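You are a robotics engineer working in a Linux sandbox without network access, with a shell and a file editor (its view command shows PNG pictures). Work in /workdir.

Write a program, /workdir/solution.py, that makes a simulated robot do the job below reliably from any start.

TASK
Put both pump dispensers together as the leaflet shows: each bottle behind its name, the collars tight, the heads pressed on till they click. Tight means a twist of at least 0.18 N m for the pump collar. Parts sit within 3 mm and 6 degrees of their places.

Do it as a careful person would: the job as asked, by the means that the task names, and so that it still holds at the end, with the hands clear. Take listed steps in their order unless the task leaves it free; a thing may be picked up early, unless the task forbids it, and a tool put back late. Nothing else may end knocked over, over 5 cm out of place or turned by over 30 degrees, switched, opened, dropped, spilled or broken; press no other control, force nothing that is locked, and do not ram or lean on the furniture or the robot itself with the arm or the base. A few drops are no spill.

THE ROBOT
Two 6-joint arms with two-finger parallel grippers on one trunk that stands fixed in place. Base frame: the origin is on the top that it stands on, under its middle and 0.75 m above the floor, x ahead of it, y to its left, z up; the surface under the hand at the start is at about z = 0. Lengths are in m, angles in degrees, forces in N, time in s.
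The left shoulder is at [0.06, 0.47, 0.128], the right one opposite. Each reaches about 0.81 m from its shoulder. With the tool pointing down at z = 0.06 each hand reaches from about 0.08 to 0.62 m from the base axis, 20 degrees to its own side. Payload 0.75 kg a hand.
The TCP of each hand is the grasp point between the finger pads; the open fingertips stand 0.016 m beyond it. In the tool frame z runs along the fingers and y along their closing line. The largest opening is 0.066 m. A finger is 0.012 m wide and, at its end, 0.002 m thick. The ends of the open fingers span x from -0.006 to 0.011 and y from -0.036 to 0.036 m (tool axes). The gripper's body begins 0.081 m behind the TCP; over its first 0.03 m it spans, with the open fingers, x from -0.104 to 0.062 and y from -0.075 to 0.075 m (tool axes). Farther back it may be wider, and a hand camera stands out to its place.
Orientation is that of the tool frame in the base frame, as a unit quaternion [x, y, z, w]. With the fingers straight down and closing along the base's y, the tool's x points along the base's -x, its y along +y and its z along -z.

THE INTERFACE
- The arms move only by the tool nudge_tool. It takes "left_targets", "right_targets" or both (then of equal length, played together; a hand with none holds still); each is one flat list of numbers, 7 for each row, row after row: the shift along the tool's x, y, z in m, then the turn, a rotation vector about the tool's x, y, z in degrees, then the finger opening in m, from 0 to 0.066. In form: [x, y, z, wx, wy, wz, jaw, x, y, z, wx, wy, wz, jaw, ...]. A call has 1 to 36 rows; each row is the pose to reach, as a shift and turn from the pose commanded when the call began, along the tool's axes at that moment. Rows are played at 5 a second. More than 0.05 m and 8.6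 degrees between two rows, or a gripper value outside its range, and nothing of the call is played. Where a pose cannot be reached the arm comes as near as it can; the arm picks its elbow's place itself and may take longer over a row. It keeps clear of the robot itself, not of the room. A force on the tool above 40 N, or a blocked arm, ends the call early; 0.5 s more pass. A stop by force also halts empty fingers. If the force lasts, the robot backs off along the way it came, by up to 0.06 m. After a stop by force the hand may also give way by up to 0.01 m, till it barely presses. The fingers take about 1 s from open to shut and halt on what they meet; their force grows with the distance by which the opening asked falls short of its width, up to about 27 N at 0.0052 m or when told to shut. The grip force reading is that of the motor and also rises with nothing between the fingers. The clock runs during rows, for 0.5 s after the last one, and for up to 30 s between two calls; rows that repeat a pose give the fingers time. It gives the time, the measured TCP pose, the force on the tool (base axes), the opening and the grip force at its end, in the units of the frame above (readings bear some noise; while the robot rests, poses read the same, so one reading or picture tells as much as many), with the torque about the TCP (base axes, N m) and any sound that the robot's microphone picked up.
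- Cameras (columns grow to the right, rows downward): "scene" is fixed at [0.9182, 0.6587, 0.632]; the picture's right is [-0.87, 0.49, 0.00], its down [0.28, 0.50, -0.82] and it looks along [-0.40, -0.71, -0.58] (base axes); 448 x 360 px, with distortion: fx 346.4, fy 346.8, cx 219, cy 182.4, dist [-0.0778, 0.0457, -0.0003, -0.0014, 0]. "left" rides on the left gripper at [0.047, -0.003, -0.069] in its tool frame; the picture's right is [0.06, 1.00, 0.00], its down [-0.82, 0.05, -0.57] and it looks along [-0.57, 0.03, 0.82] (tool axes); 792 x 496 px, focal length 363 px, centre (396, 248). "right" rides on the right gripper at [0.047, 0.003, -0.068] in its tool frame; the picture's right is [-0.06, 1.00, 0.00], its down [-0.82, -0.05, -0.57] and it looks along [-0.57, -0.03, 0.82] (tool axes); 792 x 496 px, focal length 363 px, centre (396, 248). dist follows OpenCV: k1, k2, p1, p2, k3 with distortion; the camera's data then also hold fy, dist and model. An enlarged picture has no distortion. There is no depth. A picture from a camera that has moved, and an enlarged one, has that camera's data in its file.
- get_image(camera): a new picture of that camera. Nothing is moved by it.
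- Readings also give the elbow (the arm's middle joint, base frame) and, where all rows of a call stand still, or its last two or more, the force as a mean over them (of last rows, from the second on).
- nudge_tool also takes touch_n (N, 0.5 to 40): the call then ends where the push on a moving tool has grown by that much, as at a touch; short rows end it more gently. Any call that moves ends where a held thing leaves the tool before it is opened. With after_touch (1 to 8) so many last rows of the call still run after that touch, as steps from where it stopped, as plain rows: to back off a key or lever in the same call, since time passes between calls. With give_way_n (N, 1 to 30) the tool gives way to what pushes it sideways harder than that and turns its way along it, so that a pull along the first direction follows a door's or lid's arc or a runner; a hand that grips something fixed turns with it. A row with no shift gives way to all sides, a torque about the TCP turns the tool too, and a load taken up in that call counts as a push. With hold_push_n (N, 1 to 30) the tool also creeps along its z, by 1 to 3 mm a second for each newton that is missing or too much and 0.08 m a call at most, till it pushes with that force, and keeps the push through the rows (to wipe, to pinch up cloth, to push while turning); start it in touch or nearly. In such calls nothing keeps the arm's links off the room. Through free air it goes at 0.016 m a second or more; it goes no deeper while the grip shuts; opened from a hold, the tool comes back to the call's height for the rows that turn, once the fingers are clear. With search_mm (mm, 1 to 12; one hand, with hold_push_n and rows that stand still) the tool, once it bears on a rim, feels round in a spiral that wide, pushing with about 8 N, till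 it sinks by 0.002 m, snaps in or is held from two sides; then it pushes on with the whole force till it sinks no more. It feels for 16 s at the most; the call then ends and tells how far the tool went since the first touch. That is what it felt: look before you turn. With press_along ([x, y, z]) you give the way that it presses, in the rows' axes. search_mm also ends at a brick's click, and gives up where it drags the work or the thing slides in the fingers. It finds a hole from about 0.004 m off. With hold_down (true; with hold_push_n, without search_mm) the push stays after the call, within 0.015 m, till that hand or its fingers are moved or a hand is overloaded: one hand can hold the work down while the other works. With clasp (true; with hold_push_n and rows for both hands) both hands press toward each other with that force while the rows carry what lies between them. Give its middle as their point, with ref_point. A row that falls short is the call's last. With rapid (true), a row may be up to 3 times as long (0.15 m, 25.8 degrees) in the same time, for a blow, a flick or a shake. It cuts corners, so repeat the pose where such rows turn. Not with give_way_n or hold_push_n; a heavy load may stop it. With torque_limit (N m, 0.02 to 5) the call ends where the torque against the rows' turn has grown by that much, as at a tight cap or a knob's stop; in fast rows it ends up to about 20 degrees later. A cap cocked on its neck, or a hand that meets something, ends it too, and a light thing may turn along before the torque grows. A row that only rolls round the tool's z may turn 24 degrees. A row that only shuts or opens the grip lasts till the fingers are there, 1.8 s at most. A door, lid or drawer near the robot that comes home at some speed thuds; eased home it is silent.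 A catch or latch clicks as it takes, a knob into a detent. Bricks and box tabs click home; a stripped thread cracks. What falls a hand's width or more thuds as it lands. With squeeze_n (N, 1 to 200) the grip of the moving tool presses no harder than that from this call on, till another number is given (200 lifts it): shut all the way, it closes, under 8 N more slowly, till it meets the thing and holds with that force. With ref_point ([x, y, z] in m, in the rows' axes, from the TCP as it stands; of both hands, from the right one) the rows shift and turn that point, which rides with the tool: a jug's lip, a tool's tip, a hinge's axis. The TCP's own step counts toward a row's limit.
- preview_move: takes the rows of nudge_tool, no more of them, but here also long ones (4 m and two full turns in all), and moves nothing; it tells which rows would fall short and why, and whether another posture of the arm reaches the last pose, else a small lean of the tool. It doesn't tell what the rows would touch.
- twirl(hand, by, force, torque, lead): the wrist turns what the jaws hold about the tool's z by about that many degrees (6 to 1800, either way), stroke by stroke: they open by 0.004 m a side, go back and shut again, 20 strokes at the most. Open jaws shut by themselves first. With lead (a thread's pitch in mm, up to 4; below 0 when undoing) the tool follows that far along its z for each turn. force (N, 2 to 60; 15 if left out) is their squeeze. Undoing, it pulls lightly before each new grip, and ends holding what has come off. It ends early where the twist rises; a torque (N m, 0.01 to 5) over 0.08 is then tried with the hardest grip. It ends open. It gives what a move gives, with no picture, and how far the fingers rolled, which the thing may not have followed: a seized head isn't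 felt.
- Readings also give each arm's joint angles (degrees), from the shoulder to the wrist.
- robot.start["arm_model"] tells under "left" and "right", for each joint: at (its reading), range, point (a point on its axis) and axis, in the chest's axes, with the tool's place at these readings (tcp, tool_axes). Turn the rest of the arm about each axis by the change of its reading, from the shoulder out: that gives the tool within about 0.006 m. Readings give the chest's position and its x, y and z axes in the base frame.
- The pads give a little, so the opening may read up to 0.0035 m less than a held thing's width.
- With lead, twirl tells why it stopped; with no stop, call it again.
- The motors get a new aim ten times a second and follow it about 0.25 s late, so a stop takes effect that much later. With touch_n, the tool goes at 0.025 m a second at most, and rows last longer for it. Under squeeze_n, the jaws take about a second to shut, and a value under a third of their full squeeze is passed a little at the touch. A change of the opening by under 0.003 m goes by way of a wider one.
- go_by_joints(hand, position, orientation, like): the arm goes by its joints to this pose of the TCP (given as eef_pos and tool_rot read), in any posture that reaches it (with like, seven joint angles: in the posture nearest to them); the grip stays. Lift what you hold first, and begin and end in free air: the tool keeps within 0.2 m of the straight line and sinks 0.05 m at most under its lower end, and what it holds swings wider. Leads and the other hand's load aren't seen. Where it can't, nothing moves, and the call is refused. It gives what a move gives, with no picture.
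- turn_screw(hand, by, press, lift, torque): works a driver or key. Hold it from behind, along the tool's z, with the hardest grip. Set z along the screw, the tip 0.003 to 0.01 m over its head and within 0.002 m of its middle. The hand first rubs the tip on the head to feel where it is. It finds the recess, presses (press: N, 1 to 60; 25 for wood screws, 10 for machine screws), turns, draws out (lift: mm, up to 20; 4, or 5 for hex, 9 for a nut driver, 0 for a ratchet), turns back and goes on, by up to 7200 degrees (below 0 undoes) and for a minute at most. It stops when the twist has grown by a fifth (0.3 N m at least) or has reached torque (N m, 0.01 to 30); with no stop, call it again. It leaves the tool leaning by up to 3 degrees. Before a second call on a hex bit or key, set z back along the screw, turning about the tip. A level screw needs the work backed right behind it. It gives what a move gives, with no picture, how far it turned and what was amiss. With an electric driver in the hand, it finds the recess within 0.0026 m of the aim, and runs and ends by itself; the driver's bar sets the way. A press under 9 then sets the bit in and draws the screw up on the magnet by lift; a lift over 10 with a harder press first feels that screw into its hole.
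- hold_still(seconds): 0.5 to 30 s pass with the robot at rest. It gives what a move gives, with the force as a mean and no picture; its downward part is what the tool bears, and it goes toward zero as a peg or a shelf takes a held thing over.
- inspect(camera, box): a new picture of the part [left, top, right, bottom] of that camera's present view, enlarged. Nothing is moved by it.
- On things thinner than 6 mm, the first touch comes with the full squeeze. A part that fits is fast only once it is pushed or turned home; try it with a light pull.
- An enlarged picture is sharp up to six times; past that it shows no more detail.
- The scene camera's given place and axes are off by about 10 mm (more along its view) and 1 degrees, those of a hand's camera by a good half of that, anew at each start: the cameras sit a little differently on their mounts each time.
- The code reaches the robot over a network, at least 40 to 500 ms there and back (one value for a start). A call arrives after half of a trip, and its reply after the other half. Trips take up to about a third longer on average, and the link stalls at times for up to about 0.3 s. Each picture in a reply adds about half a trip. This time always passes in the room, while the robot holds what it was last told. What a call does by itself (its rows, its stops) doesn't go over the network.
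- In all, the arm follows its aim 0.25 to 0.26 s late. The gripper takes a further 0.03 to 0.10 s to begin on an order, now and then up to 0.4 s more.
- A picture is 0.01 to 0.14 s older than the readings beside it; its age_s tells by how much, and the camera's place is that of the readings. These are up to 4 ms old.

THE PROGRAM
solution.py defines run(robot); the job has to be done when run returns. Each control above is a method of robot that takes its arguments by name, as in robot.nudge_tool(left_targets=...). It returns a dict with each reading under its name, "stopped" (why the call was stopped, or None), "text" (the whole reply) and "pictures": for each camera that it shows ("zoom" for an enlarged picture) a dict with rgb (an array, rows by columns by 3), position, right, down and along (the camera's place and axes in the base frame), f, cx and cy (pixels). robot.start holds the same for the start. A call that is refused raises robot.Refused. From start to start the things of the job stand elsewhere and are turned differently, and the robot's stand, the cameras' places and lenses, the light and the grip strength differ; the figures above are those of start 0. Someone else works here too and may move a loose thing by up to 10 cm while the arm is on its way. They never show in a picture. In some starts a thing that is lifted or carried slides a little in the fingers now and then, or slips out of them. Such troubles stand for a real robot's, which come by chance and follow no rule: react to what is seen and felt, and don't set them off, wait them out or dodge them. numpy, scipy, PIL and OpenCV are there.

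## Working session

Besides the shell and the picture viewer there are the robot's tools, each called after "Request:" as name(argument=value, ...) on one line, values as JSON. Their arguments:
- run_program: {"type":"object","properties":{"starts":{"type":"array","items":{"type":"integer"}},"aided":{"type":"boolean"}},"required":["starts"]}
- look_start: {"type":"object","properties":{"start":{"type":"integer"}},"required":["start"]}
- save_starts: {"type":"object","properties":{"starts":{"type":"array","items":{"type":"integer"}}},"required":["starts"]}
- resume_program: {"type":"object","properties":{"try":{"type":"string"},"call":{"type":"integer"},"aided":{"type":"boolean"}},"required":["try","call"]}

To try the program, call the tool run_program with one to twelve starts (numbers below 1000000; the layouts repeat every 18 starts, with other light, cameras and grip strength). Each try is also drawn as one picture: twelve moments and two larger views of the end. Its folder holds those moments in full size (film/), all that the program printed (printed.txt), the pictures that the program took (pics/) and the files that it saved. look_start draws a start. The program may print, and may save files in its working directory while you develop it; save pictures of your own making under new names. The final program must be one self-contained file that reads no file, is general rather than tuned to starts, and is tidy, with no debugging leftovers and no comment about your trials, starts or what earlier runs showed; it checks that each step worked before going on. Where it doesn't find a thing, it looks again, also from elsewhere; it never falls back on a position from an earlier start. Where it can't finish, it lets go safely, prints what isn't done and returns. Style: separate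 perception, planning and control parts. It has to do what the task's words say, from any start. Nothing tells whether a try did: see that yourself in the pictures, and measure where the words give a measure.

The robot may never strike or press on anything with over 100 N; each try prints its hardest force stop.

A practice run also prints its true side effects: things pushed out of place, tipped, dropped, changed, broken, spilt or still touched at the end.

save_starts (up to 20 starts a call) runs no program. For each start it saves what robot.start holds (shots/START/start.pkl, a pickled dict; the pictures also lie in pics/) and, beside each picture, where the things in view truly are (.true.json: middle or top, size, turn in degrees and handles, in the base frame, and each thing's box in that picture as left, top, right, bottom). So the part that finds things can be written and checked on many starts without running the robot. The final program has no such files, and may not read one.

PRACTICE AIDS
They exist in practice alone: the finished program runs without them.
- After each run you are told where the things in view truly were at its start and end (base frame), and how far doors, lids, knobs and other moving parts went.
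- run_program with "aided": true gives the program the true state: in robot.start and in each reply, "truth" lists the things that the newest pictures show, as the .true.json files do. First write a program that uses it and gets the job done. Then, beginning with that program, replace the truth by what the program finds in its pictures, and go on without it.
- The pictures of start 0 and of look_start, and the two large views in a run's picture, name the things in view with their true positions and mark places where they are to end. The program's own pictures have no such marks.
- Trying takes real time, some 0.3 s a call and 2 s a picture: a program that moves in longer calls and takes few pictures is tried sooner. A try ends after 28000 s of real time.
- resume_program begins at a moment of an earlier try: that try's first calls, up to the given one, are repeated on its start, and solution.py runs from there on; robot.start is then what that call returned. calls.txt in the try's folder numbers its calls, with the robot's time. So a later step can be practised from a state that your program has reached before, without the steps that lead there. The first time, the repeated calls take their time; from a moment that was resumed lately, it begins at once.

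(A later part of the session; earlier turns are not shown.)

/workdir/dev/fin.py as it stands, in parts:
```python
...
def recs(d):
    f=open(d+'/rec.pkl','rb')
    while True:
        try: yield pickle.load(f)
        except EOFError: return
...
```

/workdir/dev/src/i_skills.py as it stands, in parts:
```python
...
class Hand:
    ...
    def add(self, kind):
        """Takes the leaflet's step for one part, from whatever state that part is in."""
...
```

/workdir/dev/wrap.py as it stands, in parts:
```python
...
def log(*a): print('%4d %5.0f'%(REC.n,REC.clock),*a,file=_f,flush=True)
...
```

```bash
cd /workdir/dev && cat z_spy.py wrap.py snap.py && cat hist.py && cat fin.py
```

```text
def save(view,items,name):
    cv2.imwrite('v%04d_%s.jpg'%(REC.n-1,name),draw(view,items),[cv2.IMWRITE_JPEG_QUALITY,90])
def C(kind,pose): return '[%.1f %.1f z%.1f y%.1f l%.1f]'%(*(pose@(UP*kind.height/2))[:2],pose.p[2],pose.yaw,pose.lean)
KOF={id(k.shape):k for k in KINDS}
import sys
def _m(m,view,shape,who):
    k=KOF.get(id(shape)); name=k.name if k else 'tray' if who=='see_tray' else 'holder'
    save(view,[(shape,m.pose)],who+'_'+name)
    return '%s %s %s sc %.2f n %d %s'%(who,name,C(k,m.pose) if k else P(m.pose),m.score,m.count,truth(name,m.pose.p))
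def _loc(m,view,shape,*a,**k):
    who=sys._getframe(2).f_code.co_name
    return None if who in('<listcomp>','search_holder') else _m(m,view,shape,who)
spy(None,'locate',_loc)
spy(Bench,'match_fitted',lambda m,s,view,kind,sig:_m(m,view,kind.shape,'guide' if sig[2]<1 else 'done'))
def _held(view,s):
    c,view.covers=view.covers,[]; p=s.arm.pose@s.held; m=refine([(view,s.load.shape)],p,1e6*np.eye(6),reaches=(1.5,)); t=_m(m,view,s.load.shape,'held'); view.covers=c
    return t+' at %s gap %.1f'%(s.held@(UP*s.load.grip),s.arm.gap)
spy(Bench,'see_held',_held)
spy(Bench,'search_holder',lambda p,s:P(p)+truth('holder',p.p) if p else 'none')
spy(HandCamera,'find_mount',lambda r,s,_:'%.2f %s'%(r,s.mount.p-s.told_mount.p))
spy(None,'name_contrast',lambda r,*a:str((r[0],r[1]*100)))
spy(Assembly,'assign',lambda r,s,*a:str(a))
spy(None,'plan_slide',lambda r,m,a,h,g,b:'%s %s tilt %d w %d share %.1f from %s to %s'%(r[0],r[1].tool@PINCH,180-r[1].tool.lean,r[1].width,r[2],P(h),P(g)))
spy(None,'plan_grip',lambda r,m,k,p,*a:'%s %s tilt %.0f swerve %.0f'%(m.side,k.name,180-Pose(R=r).lean,wrap(bearing(r[:,1])-90-m.heading_to(p.p))))
spy(None,'plan_stroke',lambda r,*a:'%d tilt %.0f'%(len(r),180-Pose(R=r[0]).lean))
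_settle=Arm.settle
def settle(s,g,point=PINCH,**k):
    n=REC.n; r=_settle(s,g,point,**k); log('settle',sys._getframe(1).f_code.co_name,REC.n-n,'' if r else 'FAILED',s.miss(g,point)); return r
Arm.settle=settle
def state(s,tag):
    REC.get_image(camera='scene'); p=s.pose.p
    log('   ',tag,*[k+truth(k,p)[4:] for k in('collar','piston','head','bottle','holder')])
spy(Arm,'drag',lambda r,s,g:str(s.miss(g)))
spy(Hand,'lower',lambda r,s,t,h:'%s %s %s'%(h,r,s.arm.miss(s.holding_at(t,h),s.bench.held.p)))
_go=Arm.go
def go(s,*poses,**k):
    try: _go(s,*poses,**k)
    finally:
        if 'force' in k and 'torque_limit' not in k: log('   push',k['force'],'miss',s.miss(poses[-1]),'lag6 %.2f'%(s.joints-s.aim)[5],'F',s.force,'T',s.torque,'gap %.1f'%s.gap)
Arm.go=go
def _init(s,*a): Exception.__init__(s,*a); log('TROUBLE',*a)
Trouble.__init__=_init
def zoom(point,name,span=110):
    cv2.imwrite('z%04d_%s.jpg'%(REC.n,name),np.uint8(scene_view(REC,point,span).rgb[...,::-1]))
spy(Job,'straighten_heads',lambda r,s:zoom(s.holder.p+UP*90,'end') or 'END '+str(s.undone()))
def tr(b): p=b.seat(HEAD).p; return ' '.join(k[0]+truth(k,p)[4:] for k in('collar','spring','piston','head'))
_seehead=Bench.see_head
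spy(Bench,'see_head',lambda r,s:'%s %s %s'%(s.side,r,tr(s)))
def heads(s,tag):
    if HEAD in s.fitted and 'truth' in REC.start: REC.get_image(camera='scene'); return tag+' | '.join(tr(h.bench) for h in JOBS[-1].hands.values())
spy(Hand,'grip_holder',lambda r,s,h:heads(s,''))
keep_snaps(globals())

# ---- development wrapper ----
import pickle, time, traceback
np.set_printoptions(precision=2, suppress=True, linewidth=220)
_f=open('log.txt','w')
def log(*a): print('%4d %5.0f'%(REC.n,REC.clock),*a,file=_f,flush=True)
class Rec:
    def __init__(s,robot):
        global REC; REC=s
        s.robot=robot; s.start=robot.start; s.Refused=robot.Refused; s.f=open('rec.pkl','wb'); s.n=0; s.tag=''; s.clock=0; s.truth=robot.start.get('truth',[])
        s.put('start',{},robot.start)
    def put(s,name,kw,r):
        r2={k:v for k,v in r.items() if k!='pictures'}
        r2['pictures']={k:{a:b for a,b in v.items() if a!='rgb'} for k,v in r.get('pictures',{}).items()} if name in('start','get_image','inspect') else {}
        if name not in('start','get_image','inspect'): r2.pop('truth',None)
        pickle.dump((s.n,s.tag,name,kw,r2),s.f); s.f.flush(); s.n+=1; s.clock=r.get('clock',s.clock)
        if 'clock' in r: s.last=r
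        if name in('get_image','inspect'): s.truth=r.get('truth',[])
        elif name!='start':
            x=[l for l in r['text'].split('\n') if l and not l.startswith(('left_','right_','chest','clock','stops so far')) and 'joints allow' not in l]
            if x or r['stopped']: log('   >>',x,r['stopped'])
    def __getattr__(s,name):
        def f(**kw):
            r=getattr(s.robot,name)(**kw); s.put(name,kw,r); return r
        return f
main=run
def run(robot):
    robot=Rec(robot)
    try: main(robot)
    except BaseException: log(traceback.format_exc()); print(traceback.format_exc()[-150:])
    log('cpu',time.process_time())
def draw(view,items,gamma=0.7):
    im=np.uint8(255*(view.rgb[...,::-1]/255)**gamma).copy()
    for shape,pose in items:
        _,px,n=view.outline(shape,pose)
        if len(px)==0: continue
        off,cl=view.edges_near(px,n,2)
        for (x,y),o,c in zip(px,off,cl): cv2.circle(im,(int(x*16),int(y*16)),12,(0,255,0) if c>0.3 and abs(o)<1 else (0,0,255),-1,cv2.LINE_AA,4)
    return im
def P(p): return '(%.1f %.1f %.1f y%.1f l%.1f)'%(*p.p,p.yaw,p.lean)
def truth(name,near):
    T=[t for t in REC.truth if name in t['name'] and 'board' not in t['name']]
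    if not T: return '-'
    t=min(T,key=lambda t:np.hypot(*(np.array(t['centre'][:2])*1000-near[:2])))
    return 'TRUE(%d %d z%d..%d y%d l%d)'%(*np.rint(np.array(t['centre'][:2])*1000),*np.rint(np.array(t['foot_top_z'])*1000),t['yaw']-90,t['tilt'])
def spy(cls,name,fmt):
    f=getattr(cls,name) if cls else globals()[name]
    def g(*a,**k):
        t=time.process_time(); r=f(*a,**k); t=time.process_time()-t; x=fmt(r,*a,**k)
        if x: log(name,x,'%.1fs'%t if t>0.5 else '')
        return r
    setattr(cls,name,g) if cls else globals().__setitem__(name,g)

# ---- snapshots of the Job's state ----
import pickle, io
def dump_job(job,G):
    class Pk(pickle.Pickler):
        def persistent_id(s,o):
            if isinstance(o,type) and o.__name__ in G and o.__module__==G['Pose'].__module__: return o.__name__
            if isinstance(o,G['Kind']): return o.name.upper()
            if o is job.robot: return 'ROBOT'
    b=io.BytesIO(); Pk(b).dump(job); return b.getvalue()
def load_job(data,G,robot):
    class Un(pickle.Unpickler):
        def persistent_load(s,k): return robot if k=='ROBOT' else G[k]
    return Un(io.BytesIO(data)).load()
def keep_snaps(G,path='snaps.pkl'):
    import sys
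    f=open(path,'wb'); J=G.setdefault('JOBS',[]); init=G['Job'].__init__; view=G['HandCamera'].view; park=G['Hand'].park
    def put(tag,side): 
        if J: pickle.dump((G['REC'].n-1,tag,side,dump_job(J[-1],G)),f); f.flush()
    def i(s,*a): init(s,*a); J.append(s)
    def v(s): r=view(s); put('/'.join(n for n in(sys._getframe(k).f_code.co_name for k in range(1,6)) if n!='g'),s.arm.side); return r
    def p(s): park(s); put('park',s.side)
    G['Job'].__init__=i; G['HandCamera'].view=v; G['Hand'].park=p
def snaps(d):
    out=[]
    with open(f'/workdir/runs/{d}/snaps.pkl','rb') as f:
        while True:
            try: out.append(pickle.load(f))
            except Exception: return out
import sys; d,name=sys.argv[1:3]; sys.argv=['x']
from fin import recs
import numpy as np
last=[]; clock=0
for n,tag,nm,kw,r in recs('/workdir/runs/'+d):
    clock=r.get('clock',clock)
    for t in r.get('truth') or []:
        if name in t['name'] and 'board' not in t['name']:
            v=np.array(list(np.array(t['centre'])*1000)+[t['tilt']])
            if not any(np.abs(v-u).max()<4 for u in last): last.append(v); print(n,round(clock),v)
# final true state of runs: fin.py 017
import sys,glob,pickle,numpy as np
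def recs(d):
    f=open(d+'/rec.pkl','rb')
    while True:
        try: yield pickle.load(f)
        except EOFError: return
if __name__=='__main__':
  for d in sorted(glob.glob(f'/workdir/runs/{sys.argv[1]}*')):
    T=[r for r in recs(d) if r[4].get('truth')][-1][4]['truth']
    if len(sys.argv)>2: print([t for t in T if 'head' in t['name'] or 'piston' in t['name']][:2]); sys.argv.pop()
    h=[t for t in T if 'holder' in t['name']][0]; out=d.split('/')[-1]
    for b in [t for t in T if 'bottle' in t['name']]:
        out+=' | '+b['name'][:4]
        for k in('collar','piston','head'):
            c=[t for t in T if k in t['name'] and np.hypot(*np.subtract(t['centre'],b['centre'])[:2])<.04]
            if c: t=c[0]; out+=' %s(%.1f %.1f z%.1f l%.0f%s)'%(k[0],*np.subtract(t['centre'],b['centre'])[:2]*1000,t['centre'][2]*1000,t['tilt'],' y%d'%(t['yaw']-h['yaw']) if k=='head' else '')
    print(out)
```

```bash
cd /workdir/dev && python3 hist.py 023_start69 collar; python3 - <<'E'
import sys; sys.argv=['x']
from fin import recs
import numpy as np
clock=0
for n,tag,nm,kw,r in recs('/workdir/runs/023_start69'):
    clock=r.get('clock',clock)
    if clock>460: break
    for t in r.get('truth') or []:
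        if 'collar' in t['name'] and t['centre'][1]>0.1: print(n,round(clock),kw.get('camera'),t['centre'],t['tilt'])
E
grep -n ">>" /workdir/runs/023_start69/log.txt | head -20
```

```text
0 0 [ 673. -246.   22.    0.]
0 0 [663. 253.  22.   0.]
277 440 [673. 187.  21. 157.]
423 662 [450. -45. 194.   1.]
425 665 [451. -46. 175.   0.]
431 672 [453. -47. 156.   0.]
441 685 [452. -47. 128.   0.]
490 785 [452. -48. 124.   0.]
497 799 [446. -48. 125.   4.]
546 898 [452. -48. 120.   0.]
679 1122 [583. -84. 119.   0.]
0 0 None [0.663, 0.253, 0.022] 0
7 12 right [0.663, 0.253, 0.022] 0
9 14 right [0.663, 0.253, 0.022] 0
11 16 right [0.663, 0.253, 0.022] 0
13 20 right [0.663, 0.253, 0.022] 0
15 24 right [0.663, 0.253, 0.022] 0
17 28 right [0.663, 0.253, 0.022] 0
19 31 right [0.663, 0.253, 0.022] 0
22 36 left [0.663, 0.253, 0.022] 0
24 38 left [0.663, 0.253, 0.022] 0
26 40 left [0.663, 0.253, 0.022] 0
28 44 left [0.663, 0.253, 0.022] 0
30 48 left [0.663, 0.253, 0.022] 0
32 52 left [0.663, 0.253, 0.022] 0
34 56 left [0.663, 0.253, 0.022] 0
36 60 right [0.663, 0.253, 0.022] 0
38 66 right [0.663, 0.253, 0.022] 0
42 78 left [0.663, 0.253, 0.022] 0
53 98 left [0.663, 0.253, 0.022] 0
57 107 right [0.663, 0.253, 0.022] 0
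61 115 left [0.663, 0.253, 0.022] 0
64 120 scene [0.663, 0.253, 0.022] 0
66 123 right [0.663, 0.253, 0.022] 0
68 127 right [0.663, 0.253, 0.022] 0
70 129 right [0.663, 0.253, 0.022] 0
79 142 right [0.663, 0.253, 0.022] 0
81 145 right [0.663, 0.253, 0.022] 0
97 166 right [0.663, 0.253, 0.022] 0
101 174 left [0.663, 0.253, 0.022] 0
103 177 left [0.663, 0.253, 0.022] 0
105 180 left [0.663, 0.253, 0.022] 0
110 187 left [0.663, 0.253, 0.022] 0
112 191 left [0.663, 0.253, 0.022] 0
124 206 left [0.663, 0.253, 0.022] 0
128 214 right [0.663, 0.253, 0.022] 0
130 216 right [0.663, 0.253, 0.022] 0
135 224 right [0.663, 0.253, 0.022] 0
137 227 right [0.663, 0.253, 0.022] 0
143 234 right [0.663, 0.253, 0.022] 0
147 242 left [0.663, 0.253, 0.022] 0
149 244 left [0.663, 0.253, 0.022] 0
154 252 left [0.663, 0.253, 0.022] 0
156 255 left [0.663, 0.253, 0.022] 0
165 274 left [0.663, 0.253, 0.022] 0
167 276 left [0.663, 0.253, 0.022] 0
173 284 left [0.663, 0.253, 0.022] 0
177 292 right [0.663, 0.253, 0.022] 0
179 294 right [0.663, 0.253, 0.022] 0
185 305 right [0.663, 0.253, 0.022] 0
187 308 right [0.663, 0.253, 0.022] 0
189 311 right [0.663, 0.253, 0.022] 0
209 336 right [0.663, 0.253, 0.022] 0
213 344 left [0.663, 0.253, 0.022] 0
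215 346 left [0.663, 0.253, 0.022] 0
221 356 left [0.663, 0.253, 0.022] 0
223 360 left [0.663, 0.253, 0.022] 0
225 363 left [0.663, 0.253, 0.022] 0
244 390 left [0.663, 0.253, 0.022] 0
248 398 right [0.663, 0.253, 0.022] 0
250 400 right [0.663, 0.253, 0.022] 0
257 411 right [0.663, 0.253, 0.022] 0
259 413 right [0.663, 0.253, 0.022] 0
268 428 left [0.663, 0.253, 0.022] 0
270 430 left [0.663, 0.253, 0.022] 0
277 440 left [0.673, 0.187, 0.021] 157
279 443 left [0.673, 0.187, 0.021] 157
287 457 right [0.673, 0.187, 0.021] 157
289 459 right [0.673, 0.187, 0.021] 157
308: 565   933    >> ['stopped in row 6 (right hand): the torque grew by the amount asked; the commanded pose is now the measured one'] stopped in row 6 (right hand): the torque grew by the amount asked; the commanded pose is now the measured one
312: 571   941    >> ['stopped in row 3 (right hand): the torque grew by the amount asked; the commanded pose is now the measured one'] stopped in row 3 (right hand): the torque grew by the amount asked; the commanded pose is now the measured one
```

```bash
cd /workdir/dev && awk '$1>=264 && $1<=285' /workdir/runs/023_start69/log.txt | cut -c1-200; python3 - <<'E'
import sys; sys.argv=['x']
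from fin import recs
import numpy as np
np.set_printoptions(precision=1,suppress=True)
for n,tag,nm,kw,r in recs('/workdir/runs/023_start69'):
    if 266<=n<=278:
        print(n,nm,r.get('clock'),np.array(r.get('left_eef_pos',[0]))*1000,r.get('left_ft_force'),r.get('left_finger_gap'),len(kw.get('left_targets',[]))//7)
E
ls /workdir/runs/023_start69 | head -20; cat /workdir/runs/023_start69/printed.txt | tail; cat v.py
```

```text
 267   425 plan_grip left ball tilt 22 swerve -15 
 269   428 locate see_part ball [515.1 203.9 z19.9 y18.4 l0.0] sc 0.77 n 45 TRUE(513 204 z21..33 y-162 l0) 
 271   430 locate see_part ball [515.2 203.7 z19.7 y18.4 l0.0] sc 0.79 n 39 TRUE(513 204 z21..33 y-162 l0) 
 274   434 settle reach_for 3  [ 0.06 -0.57  0.9  -0.26  0.42  0.32]
 278   440 see_held held ball [439.3 41.8 z153.9 y17.8 l0.2] sc 0.77 n 22 TRUE(437 42 z154..167 y-162 l2) at [ 2.54 -0.   11.34] gap 10.4 
 278   440 locate see_holder holder (448.2 -2.5 -0.2 y7.5 l0.5) sc 0.63 n 364 TRUE(446 -2 z0..38 y8 l0) 
 278   440 match_fitted guide barrel [442.0 44.5 z22.1 y7.4 l1.4] sc 0.79 n 184 TRUE(441 44 z22..129 y-185 l0) 
 280   443 see_held held ball [443.1 44.5 z133.7 y17.4 l0.3] sc 0.73 n 22 TRUE(441 44 z134..146 y-162 l2) at [ 2.73  0.09 11.1 ] gap 10.4 
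 280   443 locate see_holder holder (447.4 -2.1 0.3 y7.8 l0.7) sc 0.63 n 344 TRUE(446 -2 z0..38 y8 l0) 
 280   443 match_fitted guide barrel [441.3 43.2 z22.3 y7.8 l1.7] sc 0.71 n 118 TRUE(441 44 z22..129 y-185 l0) 
 281   445 settle centre 1  [ 0.17  0.11 -0.44  0.16  0.02  0.36]
 282   446 lower 51.5 None [ 0.65 -0.41  1.19 -0.   -0.11  0.22] 
266 go_by_joints 424.6 [450.1 291.9 199.5] [1.1, -0.7, 0.9] 0.0479 0
267 nudge_tool 427.7 [511.2 204.9  75.2] [0.7, -0.4, 4.1] 0.0382 11
268 get_image None [0] None None 0
269 nudge_tool 429.8 [513.  205.1  40.8] [0.8, -0.7, 3.5] 0.0382 4
270 get_image None [0] None None 0
271 nudge_tool 431.6 [513.2 205.1  37.6] [0.2, 0.0, 1.5] 0.0382 2
272 nudge_tool 432.8 [513.7 204.5  40.6] [6.5, -4.4, -2.7] 0.0382 2
273 nudge_tool 433.9 [513.1 205.5  37.7] [-2.7, 0.7, 1.6] 0.0382 2
274 nudge_tool 435.8 [513.1 204.6  37.3] [-2.0, -0.5, -0.3] 0.0112 6
275 nudge_tool 437.1 [510.  207.5  48.7] [0.7, 0.1, -8.9] 0.0112 3
276 nudge_tool 440.5 [437.   42.6 171.3] [0.8, -1.8, 3.2] 0.0104 13
277 get_image None [0] None None 0
278 nudge_tool 442.9 [441.2  45.  150.9] [1.0, -1.9, 3.6] 0.0104 3
calls.txt
film
film.png
log.txt
pics
printed.txt
rec.pkl
snaps.pkl
solution.py
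v0013_see_tray_tray.jpg
v0015_see_tray_tray.jpg
v0017_see_tray_tray.jpg
v0019_see_tray_tray.jpg
v0028_see_tray_tray.jpg
v0030_see_tray_tray.jpg
v0032_see_tray_tray.jpg
v0034_see_tray_tray.jpg
v0042_see_holder_holder.jpg
v0053_see_holder_holder.jpg
v0057_name_contrast_holder.jpg
Gave up: the fingers missed the collar.
Not done: fitting the right head, setting the right head straight, fitting the left collar, fitting the left head, tightening the left collar, setting the left head straight.
# usage: v.py run cols width [crop=x0,y0,x1,y1] patterns...
import sys; from util import *
d,cols,w=sys.argv[1],int(sys.argv[2]),int(sys.argv[3]); A=sys.argv[4:]; crop=None
if A[0].startswith('crop='): crop=list(map(int,A.pop(0)[5:].split(',')))
ims=[]
for a in A:
    for f in sorted(glob.glob(f'/workdir/runs/{d}/{a}')):
        if f.endswith('json'): continue
        im=cv2.imread(f)
        if crop and im.shape[1]==792: im=im[crop[1]:crop[3],crop[0]:crop[2]]
        im=cv2.resize(im,(w,int(im.shape[0]*w/im.shape[1])),interpolation=cv2.INTER_AREA if im.shape[1]>w else cv2.INTER_CUBIC)
        t=f.split('runs/')[1].split('start')[1].replace('pics/','')[:-4]
        for c,k in(((0,0,0),3),((0,255,255),1)): cv2.putText(im,t,(3,14),0,.45,c,k,cv2.LINE_AA)
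        ims.append(im)
sheet(ims,cols,'/tmp/a.png'); print(len(ims))
```

```bash
cd /workdir/dev && grep -n "TROUBLE\|search_part" /workdir/runs/023_start69/log.txt | cut -c1-170 | head -30; ls /workdir/runs/023_start69/pics | sed -n '1,3p'; ls /workdir/runs/023_start69/ | grep -n "search_part" | head
```

```text
87: 162   266 TROUBLE the seal does not go in
202: 335   528 TROUBLE the spring does not go in
309: 566   934 TROUBLE a move was stopped (stopped in row 6 (right hand): the torque grew by the amount asked; the commanded pose is now the measured one)
313: 572   942 TROUBLE a move was stopped (stopped in row 3 (right hand): the torque grew by the amount asked; the commanded pose is now the measured one)
317: 581   957 locate search_part collar [677.1 186.6 z-1.8 y18.5 l0.8] sc 0.29 n 192 TRUE(673 187 z0..42 y16 l157) 
318: 583   961 locate search_part collar [668.8 186.7 z7.2 y18.4 l0.5] sc 0.26 n 192 TRUE(673 187 z0..42 y16 l157) 
319: 585   966 locate search_part collar [674.8 188.8 z0.7 y18.4 l1.1] sc 0.52 n 192 TRUE(673 187 z0..42 y16 l157) 
321: 589   972 locate search_part collar [676.9 186.2 z-1.0 y18.7 l1.7] sc 0.29 n 187 TRUE(673 187 z0..42 y16 l157) 
322: 591   975 locate search_part collar [541.3 307.7 z7.9 y18.4 l0.1] sc 0.46 n 54 TRUE(673 187 z0..42 y16 l157) 
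324: 595   982 locate search_part collar [673.3 189.1 z3.2 y18.4 l0.5] sc 0.28 n 192 TRUE(673 187 z0..42 y16 l157) 
325: 595   982 TROUBLE the collar is not to be seen
328: 602   993 locate search_part collar [681.0 183.4 z0.4 y18.3 l0.2] sc 0.31 n 192 TRUE(673 187 z0..42 y16 l157) 
329: 604   997 locate search_part collar [502.9 307.2 z4.8 y17.8 l2.8] sc 0.48 n 124 TRUE(673 187 z0..42 y16 l157) 
331: 608  1005 locate search_part collar [506.3 287.4 z9.5 y17.8 l0.1] sc 0.60 n 69 TRUE(673 187 z0..42 y16 l157) 
337: 618  1020 TROUBLE the fingers missed the collar
341: 627  1034 locate search_part collar [504.3 307.0 z8.0 y17.8 l0.2] sc 0.31 n 126 TRUE(674 187 z0..42 y16 l157) 
342: 629  1038 locate search_part collar [512.1 312.2 z7.2 y17.9 l0.7] sc 0.39 n 85 TRUE(674 187 z0..42 y16 l157) 
348: 637  1050 TROUBLE the fingers missed the collar
353: 647  1066 TROUBLE the fingers missed the collar
358: 658  1082 TROUBLE the fingers missed the collar
363: 667  1096 TROUBLE the fingers missed the collar
000_left.json
000_left.png
000_right.json
178:v0580_search_part_collar.jpg
179:v0582_search_part_collar.jpg
180:v0584_search_part_collar.jpg
182:v0588_search_part_collar.jpg
183:v0590_search_part_collar.jpg
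185:v0594_search_part_collar.jpg
187:v0601_search_part_collar.jpg
188:v0603_search_part_collar.jpg
190:v0607_search_part_collar.jpg
196:v0626_search_part_collar.jpg
```

```bash
cd /workdir/dev && python3 v.py 023_start69 2 700 'pics/270*' 'pics/580*' 'pics/584*' 'v0607*'; python3 - <<'E'
import sys,glob; sys.argv=['x']
from fin import recs
import numpy as np
# every sudden move of a resting loose thing (by the other person) in all full runs
for d in sorted(glob.glob('/workdir/runs/0[12]*')):
    if int(d.split('/')[-1][:3])<14 or int(d.split('/')[-1][:3])>23: continue
    try: R=list(recs(d))
    except Exception: continue
    T0=[t for t in R[0][4].get('truth',[])]
    seen=set(); clock=0
    for n,tag,nm,kw,r in R:
        clock=r.get('clock',clock)
        for t in r.get('truth') or []:
            if 'foot_top_z' not in t or t['foot_top_z'][0]>0.0105 or 'holder' in t['name']: continue
            same=[u for u in T0 if u['name']==t['name']]
            if not same: continue
            dd=min(np.hypot(*np.subtract(t['centre'],u['centre'])[:2]) for u in same)
            if dd>0.012 and t['name'] not in seen and len(same)>=(1 if 'bottle' in t['name'] else 2):
                seen.add(t['name']); print(d.split('/')[-1],n,round(clock),t['name'],t['centre'],t['tilt'],round(dd*1000))
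E
```

```text
1
014_start9 445 630 pump barrel [0.667, 0.018, 0.01] 84 319
014_start9 542 754 pump collar [0.309, 0.198, 0.014] 180 366
014_start9 623 892 neck seal [0.293, 0.131, 0.005] 0 168
015_start2 152 254 soap bottle [0.44, -0.352, 0.06] 0 14
016_start0 104 172 hand rub bottle [0.426, 0.28, 0.06] 0 18
016_start9 110 180 neck seal [0.455, -0.273, 0.013] 0 35
017_start4 136 196 neck seal [0.431, 0.271, 0.013] 0 41
017_start5 594 1061 pump head [0.645, -0.252, 0.019] 0 87
020_start20 134 210 neck seal [0.444, -0.291, 0.014] 2 45
020_start35 130 221 neck seal [0.447, 0.266, 0.013] 0 65
022_start55 83 148 soap bottle [0.434, -0.263, 0.06] 0 53
022_start55 135 229 neck seal [0.48, -0.197, 0.013] 0 52
022_start56 109 198 neck seal [0.452, -0.279, 0.013] 0 40
022_start58 205 307 neck seal [0.572, -0.115, 0.013] 61 188
022_start58 205 307 pump barrel [0.568, -0.111, 0.016] 90 224
022_start63 138 227 neck seal [0.454, 0.241, 0.013] 0 50
023_start68 361 514 pump collar [0.61, -0.279, 0.022] 0 65
023_start69 277 440 pump collar [0.673, 0.187, 0.021] 157 67
```

View /tmp/a.png

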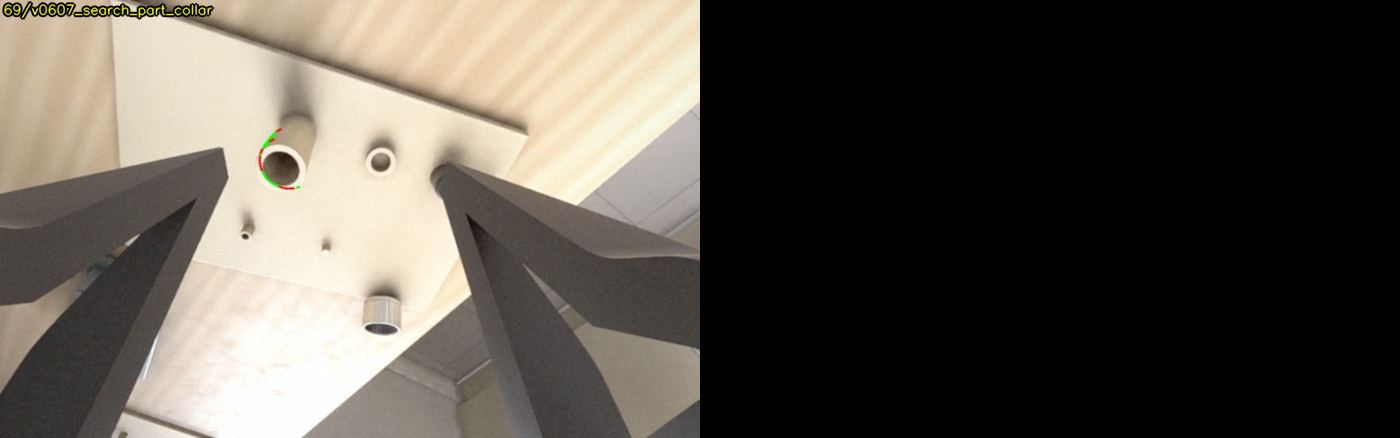

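```bash
cd /workdir/dev && awk '$1>=318 && $1<=352' /workdir/runs/023_start69/log.txt | grep -v see_holder | cut -c1-170; echo; grep -h "see_held held spring" /workdir/runs/02[0-3]*/log.txt | sed 's/.* sc \([0-9.]*\) .* at \[\(.*\)\] gap \(.*\)/\1 \2 \3/' | python3 -c "
import sys,numpy as np
A=np.array([[float(x) for x in l.split()[:5]] for l in sys.stdin]); print(len(A)); print(np.percentile(A,[0,1,5,25,50,75,95,99,100],axis=0).round(2))"
```

```text
 319   501 settle reach_for 2  [ 0.34  0.13 -0.38 -0.14 -0.01  0.17]
 323   508 see_held held spring [446.3 39.4 z143.9 y17.6 l6.2] sc 0.51 n 175 TRUE(441 44 z150..175 y-208 l0) at [-1.17 -0.11 21.1 ] gap 13.3 
 323   508 match_fitted guide barrel [440.8 44.1 z22.0 y8.1 l1.6] sc 0.77 n 177 TRUE(440 44 z22..129 y-185 l0) 
 325   511 see_held held spring [444.5 43.1 z123.7 y18.0 l1.2] sc 0.44 n 178 TRUE(438 48 z129..156 y-208 l6) at [-1.2  -0.23 21.92] gap 13.3 
 325   511 match_fitted guide barrel [442.3 43.4 z21.7 y8.0 l1.0] sc 0.70 n 109 TRUE(440 43 z22..129 y-185 l0) 
 330   517 settle centre 5  [ 0.18 -0.42 -0.18  0.31 -0.02  0.09]
 331   519 lower 31.0 None [-0.32  0.52 -0.94  0.21  0.01  0.03] 
 331   519 settle centre 0  [-0.32  0.52 -0.94  0.21  0.01  0.03]
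 333   523    push [-0.  -0.  -1.5] miss [-0.49  0.4  -4.51  0.33  0.23 -0.01] lag6 0.35 F [ 7.3 -6.1  3.9] T [ 0.08  0.09 -0.05] gap 13.3
 334   526    push [-0.  -0.  -1.5] miss [-2.12  0.01 -4.85  0.32  0.39  0.1 ] lag6 0.65 F [ 7.3 -7.8  4. ] T [ 0.04  0.06 -0.07] gap 13.3
 335   528 TROUBLE the spring does not go in
 339   536 see_held held spring [440.0 44.1 z149.4 y19.0 l1.0] sc 0.37 n 176 TRUE(434 49 z155..180 y-207 l0) at [-0.6  -0.13 20.73] gap 13.3 
 339   536 match_fitted guide barrel [441.3 43.9 z21.8 y7.9 l1.3] sc 0.78 n 178 TRUE(440 43 z22..129 y-185 l0) 
 341   538 see_held held spring [440.1 46.7 z135.0 y17.8 l5.2] sc 0.44 n 167 TRUE(437 49 z136..161 y-208 l1) at [ 0.28  0.06 15.03] gap 13.3 
 341   538 match_fitted guide barrel [440.8 43.7 z22.1 y8.0 l1.7] sc 0.75 n 147 TRUE(440 43 z22..129 y-185 l0) 
 346   545 settle centre 5  [-0.09  0.3   0.08 -0.09  0.14 -0.49]
 347   546 lower 31.0 None [-1.53  2.56 -1.78  0.33  0.56  0.08] 
 348   547 settle centre 1  [ 0.07 -0.61 -0.39 -0.52  0.03 -0.06]
 350   552    push [-0.  -0.  -1.5] miss [-0.39  0.97  1.43 -0.08  0.04  0.11] lag6 -0.02 F [ 7.6 -7.6  0.6] T [ 0.11  0.05 -0.05] gap 13.3
 350   552 lower 26.5 None [-0.4   0.94  1.43 -0.08  0.04  0.11] 

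182
[[ 3.700e-01 -1.200e+00 -3.300e-01  9.810e+00  1.330e+01]
 [ 4.100e-01 -7.100e-01 -2.800e-01  9.980e+00  1.330e+01]
 [ 4.400e-01  1.320e+00 -2.300e-01  1.170e+01  1.330e+01]
 [ 5.300e-01  2.120e+00 -7.000e-02  1.246e+01  1.330e+01]
 [ 5.700e-01  2.960e+00 -2.000e-02  1.300e+01  1.340e+01]
 [ 6.100e-01  3.850e+00  2.000e-02  1.364e+01  1.350e+01]
 [ 6.700e-01  4.540e+00  7.000e-02  1.499e+01  1.390e+01]
 [ 7.100e-01  5.110e+00  1.400e-01  2.080e+01  1.402e+01]
 [ 7.300e-01  5.740e+00  2.100e-01  2.192e+01  1.410e+01]]
```

```bash
cd /workdir/dev && cat > hz.py <<'E'
# held part: estimated against true foot height and lean, by kind
import sys,re,glob,numpy as np,collections
A=collections.defaultdict(list)
for d in sorted(glob.glob(f'/workdir/runs/{sys.argv[1]}*')):
    for l in open(d+'/log.txt'):
        m=re.search(r'^ *(\d+).*see_held held (\w+) \[\S+ \S+ z(\S+) y\S+ l(\S+)\] sc (\S+) n (\d+) TRUE\(\S+ \S+ z(-?\d+)\.\.(\d+) y\S+ l(\d+)\) at \[(.*)\] gap (\S+)',l)
        if m: A[m[2]].append((d[-7:].strip('_tar'),int(m[1]),float(m[3])-int(m[7]),float(m[4]),int(m[9]),float(m[5]),*map(float,m[10].split()),float(m[11])))
for k,v in A.items():
    a=np.array([x[2:] for x in v]); print(k,len(v),'dz',np.percentile(a[:,0],[0,1,5,50,95,99,100]).round(1))
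    seen=set()
    for x in v:
        if (abs(x[2])>4 or abs(x[8]-np.median(a[:,6]))>4 or abs(x[6]-np.median(a[:,4]))>4) and x[0] not in seen: seen.add(x[0]); print('    ',x)
E
python3 hz.py '02[0-3]'
```

```text
bottle 188 dz [-2.4 -2.1 -1.   0.1  1.2  1.5  1.7]
seal 190 dz [-2.2 -1.7 -1.2  0.   1.2  1.6  2. ]
barrel 285 dz [-2.200e+00 -1.700e+00 -1.100e+00  1.000e-01  1.300e+00  1.900e+01
  1.184e+02]
     ('start58', 227, 110.30000000000001, 19.2, 0, 0.35, 7.04, 0.0, 13.3, 31.7)
     ('start64', 196, -0.09999999999999432, 0.3, 1, 0.7, 4.55, -0.0, 17.66, 29.8)
ball 185 dz [-7.4 -2.7 -1.4  0.2  1.6  2.3  3.4]
     ('start29', 220, -7.400000000000006, 34.2, 18, 0.58, 14.78, -0.01, 19.97, 10.4)
     ('start65', 253, -4.300000000000011, 0.2, 3, 0.57, 0.96, 0.21, 17.91, 10.6)
spring 182 dz [-6.1 -5.4 -2.6  0.2  1.7  2.6  3.2]
     ('start69', 323, -6.099999999999994, 6.2, 0, 0.51, -1.17, -0.11, 21.1, 13.3)
piston 180 dz [-3.  -2.5 -1.8 -0.1  1.   1.4  1.8]
     ('start59', 317, -3.0, 1.6, 1, 0.65, 1.43, -0.26, 18.78, 10.1)
collar 273 dz [-1.9 -1.5 -0.8  0.3  1.3  1.6  1.8]
head 1190 dz [-2.3 -1.5 -0.7  0.8  5.2 16.4 37. ]
     ('start18', 620, 34.0, 0.8, 3, 0.85, 3.14, 0.02, 12.87, 23.5)
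     ('start23', 561, 37.0, 0.4, 5, 0.82, 3.81, 0.03, 12.41, 23.1)
     ('start27', 620, 6.0, 6.0, 6, 0.87, 3.76, 0.1, 14.29, 24.2)
     ('start29', 617, 4.699999999999989, 5.8, 6, 0.76, 2.37, 0.07, 13.7, 24.0)
     ('start32', 691, 4.599999999999994, 7.1, 7, 0.67, 2.9, 0.02, 13.0, 24.1)
     ('start34', 694, 4.199999999999989, 4.4, 5, 0.72, 1.53, -0.1, 15.05, 23.8)
     ('start35', 584, 32.5, 0.6, 1, 0.74, 3.1, -0.05, 13.09, 23.3)
     ('start33', 677, 4.300000000000011, 5.2, 5, 0.81, 3.91, 0.01, 13.9, 24.0)
     ('start40', 788, 4.900000000000006, 7.6, 8, 0.81, 2.59, 0.02, 13.76, 23.8)
     ('start46', 787, 4.5, 5.1, 5, 0.84, 2.91, 0.0, 13.44, 23.7)
     ('start48', 768, 4.400000000000006, 5.5, 6, 0.79, 2.26, -0.09, 13.74, 24.0)
     ('start49', 669, 4.400000000000006, 4.1, 5, 0.75, 2.94, -0.09, 14.04, 23.9)
     ('start52', 532, 35.30000000000001, 0.6, 4, 0.79, 2.5, 0.02, 12.4, 23.5)
     ('start53', 722, 4.199999999999989, 5.0, 5, 0.82, 3.06, -0.11, 13.17, 23.8)
     ('start55', 702, 5.099999999999994, 5.8, 6, 0.83, 4.05, 0.11, 13.81, 24.1)
     ('start56', 638, 5.599999999999994, 6.8, 7, 0.77, 2.14, -0.08, 13.45, 23.5)
     ('start59', 661, 4.5, 6.8, 7, 0.78, 3.66, -0.05, 13.71, 23.8)
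     ('start63', 600, 31.099999999999994, 0.2, 3, 0.8, 3.02, -0.04, 13.43, 23.5)
     ('start64', 609, 32.80000000000001, 0.2, 3, 0.82, 3.57, -0.02, 13.24, 23.6)
     ('start65', 606, 34.400000000000006, 0.6, 5, 0.88, 2.81, -0.06, 12.93, 23.4)
     ('start66', 833, 4.099999999999994, 6.4, 6, 0.82, 2.88, -0.05, 13.29, 23.4)
     ('start67', 752, 4.400000000000006, 6.2, 6, 0.76, 2.88, -0.03, 11.87, 23.8)
     ('start70', 631, 30.30000000000001, 0.2, 1, 0.79, 3.19, 0.08, 13.4, 23.3)
     ('start74', 651, 32.5, 0.6, 1, 0.82, 3.08, -0.02, 14.59, 23.5)
     ('start77', 685, 4.400000000000006, 4.9, 5, 0.85, 4.44, 0.05, 15.02, 23.6)
```

```bash
cd /workdir/dev && cat lib.py && cat src/d_vision.py
```

```text
import os; os.environ['OMP_NUM_THREADS']=os.environ['OPENBLAS_NUM_THREADS']='1'
import sys,json; sys.path.insert(0,'/workdir/dev')
from util import *
exec(''.join(open(f).read() for f in sorted(glob.glob('/workdir/dev/src/*.py'))))
np.set_printoptions(precision=2,suppress=True,linewidth=200)
def P(p): return '(%.1f %.1f %.1f y%.1f l%.1f)'%(*p.p,p.yaw,p.lean)
def draw(view,items,gamma=0.7,zoom=1,at=None,size=None):
    im=np.uint8(255*(view.rgb[...,::-1]/255)**gamma).copy(); o=np.zeros(2)
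    if at is not None:
        o=view.project(at)-np.array(size)/2/zoom; im=cv2.warpAffine(im,np.array([[zoom,0,-o[0]*zoom],[0,zoom,-o[1]*zoom]]),size,flags=cv2.INTER_CUBIC)
    for shape,pose in items:
        _,px,n=view.outline(shape,pose)
        if len(px)==0: continue
        off,cl=view.edges_near(px,n,2)
        for (x,y),f,c in zip((px-o)*zoom,off,cl): cv2.circle(im,(int(x*16),int(y*16)),14,(0,255,0) if c>0.3 and abs(f)<1 else (0,0,255),-1,cv2.LINE_AA,4)
    return im
def label(im,t):
    for c,k in(((0,0,0),3),((0,255,255),1)): cv2.putText(im,t,(3,14),0,.45,c,k,cv2.LINE_AA)
    return im
from snap import *
class Still:
    """robot that only serves one recorded picture"""
    def __init__(s,p): s.p=p
    def get_image(s,camera): return {'pictures':{camera:dict(s.p,rgb=rgb(s.p))}}
def shots(pattern,want):
    """yields (run, n, hand, picture) for snapshots where want(tag,hand)"""
    for d in sorted(glob.glob(f'/workdir/runs/{pattern}*')):
        if not os.path.exists(d+'/snaps.pkl'): continue
        Q={p['n']:p for p in pics(d)}; d=d.split('/')[-1]
        for n,tag,side,data in snaps(d):
            if tag=='park': continue
            h=load_job(data,globals(),Still(Q[n])).hands[side]
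            if want(tag,h): yield d,n,h,Q[n]
def true(p,name,near):
    T=[t for t in p['truth'] or [] if name in t['name'] and 'board' not in t['name'] and np.hypot(*(np.array(t['centre'][:2])*1000-near[:2]))<40]
    return T[0] if T else None
# --------------------------------------------------------------------------
# Perception: matching shapes to the edges in a picture
# --------------------------------------------------------------------------

DIRECTIONS = 12


def sample(image, places):
    places = np.asarray(places, np.float32)
    return cv2.remap(image, places[..., 0], places[..., 1], cv2.INTER_LINEAR, borderMode=cv2.BORDER_REPLICATE)


class View:
    """A picture with its camera. `masked` marks pixels to ignore, `covers` lists solids that may hide things."""

    def __init__(self, picture, eye):
        self.rgb = np.asarray(picture["rgb"], np.float32)
        self.f = float(picture["f"])
        self.centre = np.array([picture["cx"], picture["cy"]], float) - 0.5
        self.size = np.array(self.rgb.shape[1::-1])
        self.eye = eye
        self.masked = np.zeros(self.rgb.shape[:2], bool)
        self.covers = []
        self.smooth = cv2.GaussianBlur(self.rgb, (0, 0), 0.8)
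        self.gx = cv2.Scharr(self.smooth, -1, 1, 0, scale=1 / 32)
        self.gy = cv2.Scharr(self.smooth, -1, 0, 1, scale=1 / 32)
        grain = np.percentile(np.sqrt((self.gx[::3, ::3] ** 2).mean(2)), 40)
        self.faint = 1.6 * grain + 0.1 + 0.008 * cv2.blur(self.smooth.mean(2), (7, 7))
        self._distances = None

    def project(self, points):
        local = (points - self.eye.p) @ self.eye.R
        return self.centre + self.f * local[..., :2] / np.maximum(local[..., 2:], 1.0)

    def ray(self, pixel):
        flat = (np.asarray(pixel, float) - self.centre) / self.f
        return unit(np.concatenate([flat, np.ones_like(flat[..., :1])], -1)) @ self.eye.R.T

    def on_plane(self, pixel, height):
        ray = self.ray(pixel)
        return self.eye.p + ray * (height - self.eye.p[2]) / np.minimum(ray[..., 2:], -1e-3)

    def scale_at(self, point):
        """Pixels per millimetre."""
        return self.f / max((point - self.eye.p) @ self.eye.R[:, 2], 20.0)

    def mask(self, points, border):
        """Ignores the part of the picture that these points span, and some pixels more."""
        mask = np.zeros(self.masked.shape, np.uint8)
        hull = cv2.convexHull(np.int32(np.clip(self.project(points), -9000, 9000)))
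        cv2.fillConvexPoly(mask, hull, 1)
        cv2.polylines(mask, [hull], True, 1, 2 * border)
        self.masked |= mask > 0

    def covered_by(self, solid):
        view = copy.copy(self)
        view.covers = self.covers + [solid]
        return view

    def shows(self, points):
        pixels = self.project(points)
        index = np.clip(np.rint(pixels), 0, self.size - 1).astype(int)
        shown = np.all((pixels > 2) & (pixels < self.size - 3), -1) & ~self.masked[index[..., 1], index[..., 0]]
        for cover in self.covers:
            shown &= ~cover.hides(points, self.eye.p)
        return shown

    def outline(self, shape, pose, clip=True):
        """The shape's visible edge points, with their pixels and their normals in the picture."""
        points, tangents = shape.edges(pose.inverse() @ self.eye.p)
        points, tangents = pose @ points, tangents @ pose.R.T
        if clip:
            shown = self.shows(points)
            points, tangents = points[shown], tangents[shown]
        pixels = self.project(points)
        return points, pixels, unit(self.project(points + 0.01 * tangents) - pixels)[:, ::-1] * [1, -1]

    def edges_near(self, pixels, normals, reach):
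        """For each pixel, the offset along its normal to the likeliest edge, and how clear that is (0 to 1)."""
        offsets = np.arange(-np.ceil(reach) - 0.5, np.ceil(reach) + 0.75, 0.5)
        tangents = normals[:, ::-1] * [-1, 1]
        places = pixels[:, None] + offsets[:, None] * normals[:, None]
        gx, gy = (np.mean([sample(g, places + side * tangents[:, None]) for side in (-1.5, 0, 1.5)], 0)
                  for g in (self.gx, self.gy))
        nx, ny = normals[:, None, :1], normals[:, None, 1:]
        across = np.sqrt(((gx * nx + gy * ny) ** 2).mean(2))
        askew = np.sqrt(((gy * nx - gx * ny) ** 2).mean(2))
        before, peak, after = across[:, :-2], across[:, 1:-1], across[:, 2:]
        ratio = peak / sample(self.faint, places)[:, 1:-1]
        valid = (peak >= before) & (peak > after) & (askew[:, 1:-1] < 0.45 * peak) & (ratio > 1)
        exact = offsets[1:-1] + 0.25 * (before - after) / np.minimum(before - 2 * peak + after, -1e-6)
        merit = np.where(valid, np.log1p(ratio) * np.exp(-np.minimum((exact / reach) ** 2, 9)), 0)
        best = np.arange(len(pixels)), merit.argmax(1)
        clear = np.where(valid[best], 1 - np.exp(-(ratio[best] - 0.7) / 1.2), 0)
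        return np.where(valid[best], exact[best], 0), clear

    def distances(self):
        """For each edge direction, a map of the distance to the nearest such edge; -1 where nothing is seen."""
        if self._distances is None:
            xx, yy, xy = (cv2.GaussianBlur((a * b).mean(2), (0, 0), 0.7)
                          for a, b in ((self.gx, self.gx), (self.gy, self.gy), (self.gx, self.gy)))
            angle = 0.5 * np.arctan2(2 * xy, xx - yy)
            strength = 100 * np.minimum(np.sqrt(np.hypot(xx - yy, 2 * xy)) / self.faint, 150)
            dx, dy = (np.int16(strength * part(angle)) for part in (np.cos, np.sin))
            thin = (cv2.Canny(dx, dy, 110, 190, L2gradient=True) > 0) & ~self.masked
            maps = []
            for k in range(DIRECTIONS):
                alike = thin & (np.abs(wrap(angle - k * np.pi / DIRECTIONS, np.pi)) < 1.05 * np.pi / DIRECTIONS)
                distance = cv2.distanceTransform(np.uint8(~alike), cv2.DIST_L2, 3)
                maps.append(np.pad(np.where(self.masked, -1, np.minimum(distance, 99)), 1, constant_values=-1))
            self._distances = np.array(maps, np.float32)
        return self._distances


def scan(view, shape, pose, shifts, slack, most=130):
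    """How well the shape matches at each of many shifts, with edges counted up to `slack` mm away."""
    points, _, normals = view.outline(shape, pose, clip=False)
    chosen = np.linspace(0, len(points) - 1, min(most, len(points))).astype(int)
    kinds = np.rint(np.arctan2(normals[chosen, 1], normals[chosen, 0]) * DIRECTIONS / np.pi).astype(int) % DIRECTIONS
    local = np.float32((points[chosen] - view.eye.p) @ view.eye.R)
    maps, scores = view.distances(), []
    for batch in np.array_split(np.float32(shifts @ view.eye.R), 1 + len(shifts) // 3000):
        scale = np.float32(view.f) / np.maximum(local[:, 2] + batch[:, 2:], 1)
        u, v = (np.clip((local[:, k] + batch[:, k:k + 1]) * scale + np.float32(view.centre[k] + 1.5),
                        0, view.size[k] + 1).astype(np.int32) for k in (0, 1))
        distance = maps[kinds, v, u]
        match = np.maximum(1 - (distance / (slack * scale + 1)) ** 2, 0)
        scores.append(np.where(distance < 0, 0.25, match).mean(1))
    return np.concatenate(scores)


def best_apart(shifts, scores, count, apart):
    """Indices of the best scores whose shifts lie some way from each other."""
    scores, chosen = scores.copy(), []
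    while len(chosen) < count and np.isfinite(scores.max()):
        chosen.append(int(scores.argmax()))
        scores[np.linalg.norm(shifts - shifts[chosen[-1]], axis=1) < apart] = -np.inf
    return chosen


@dataclass
class Match:
    pose: Pose
    score: float        # share of the visible outline that lies on edges
    count: int          # outline points in view
    info: np.ndarray    # what the pictures tell about the pose, as an inverse covariance


def best_of(matches):
    """The match with the highest score; those that are largely out of view count for less."""
    most = max(max(match.count for match in matches), 1)
    return max(matches, key=lambda match: match.score * min(1.0, 1.5 * match.count / most))


def edge_equations(view, shape, pose, reach):
    """Linear equations that tie a step of the pose to the edges found near the shape's outline."""
    points, pixels, normals = view.outline(shape, pose)
    if not len(points):
        return np.zeros((0, 6)), np.zeros(0), np.zeros(0)
    offsets, clear = view.edges_near(pixels, normals, reach)
    local = (points - view.eye.p) @ view.eye.R
    depth = np.maximum(local[:, 2:], 1.0)
    pull = np.hstack([normals, -(normals * local[:, :2]).sum(1, keepdims=True) / depth]) * view.f / depth
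    pull = pull @ view.eye.R.T
    return np.hstack([pull, np.radians(np.cross(points - pose.p, pull))]), offsets, clear


def stiffness(sigmas, frame=np.eye(3), pivot=(0, 0, 0)):
    """Inverse covariance of a pose, from six deviations along and about a frame's axes at a pivot off its origin."""
    lever = np.eye(6)
    lever[:3, 3:] = np.radians(np.cross(np.eye(3), pivot)).T
    root = np.kron(np.eye(2), frame.T) @ lever / np.reshape(sigmas, (6, 1))
    return root.T @ root


def refine(sights, pose, prior, anchor=None, reaches=(5, 3.5, 2.5, 2, 1.5)):
    """Draws shapes onto edges, given (view, shape) pairs; `prior` is the stiffness that ties the pose to `anchor`."""
    anchor = anchor or pose
    for reach in reaches:
        slopes, offsets, clear = (np.concatenate(parts) for parts in
                                  zip(*(edge_equations(view, shape, pose, reach) for view, shape in sights)))
        away, step = pose.step_from(anchor), np.zeros(6)
        for width in (0.6 * reach, 0.4 * reach, 0.3 * reach):
            weights = clear / (1 + ((offsets - slopes @ step) / width) ** 2) ** 2
            info = slopes.T @ (slopes * weights[:, None]) / 0.7 ** 2
            step = np.linalg.solve(info + prior, slopes.T @ (weights * offsets) / 0.7 ** 2 - prior @ away)
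        pose = pose.stepped(step)
    agreement = clear * np.exp(-0.5 * ((offsets - slopes @ step) / 0.8) ** 2)
    return Match(pose, float(agreement.sum() / max(len(clear), 12)), len(clear), info)
```

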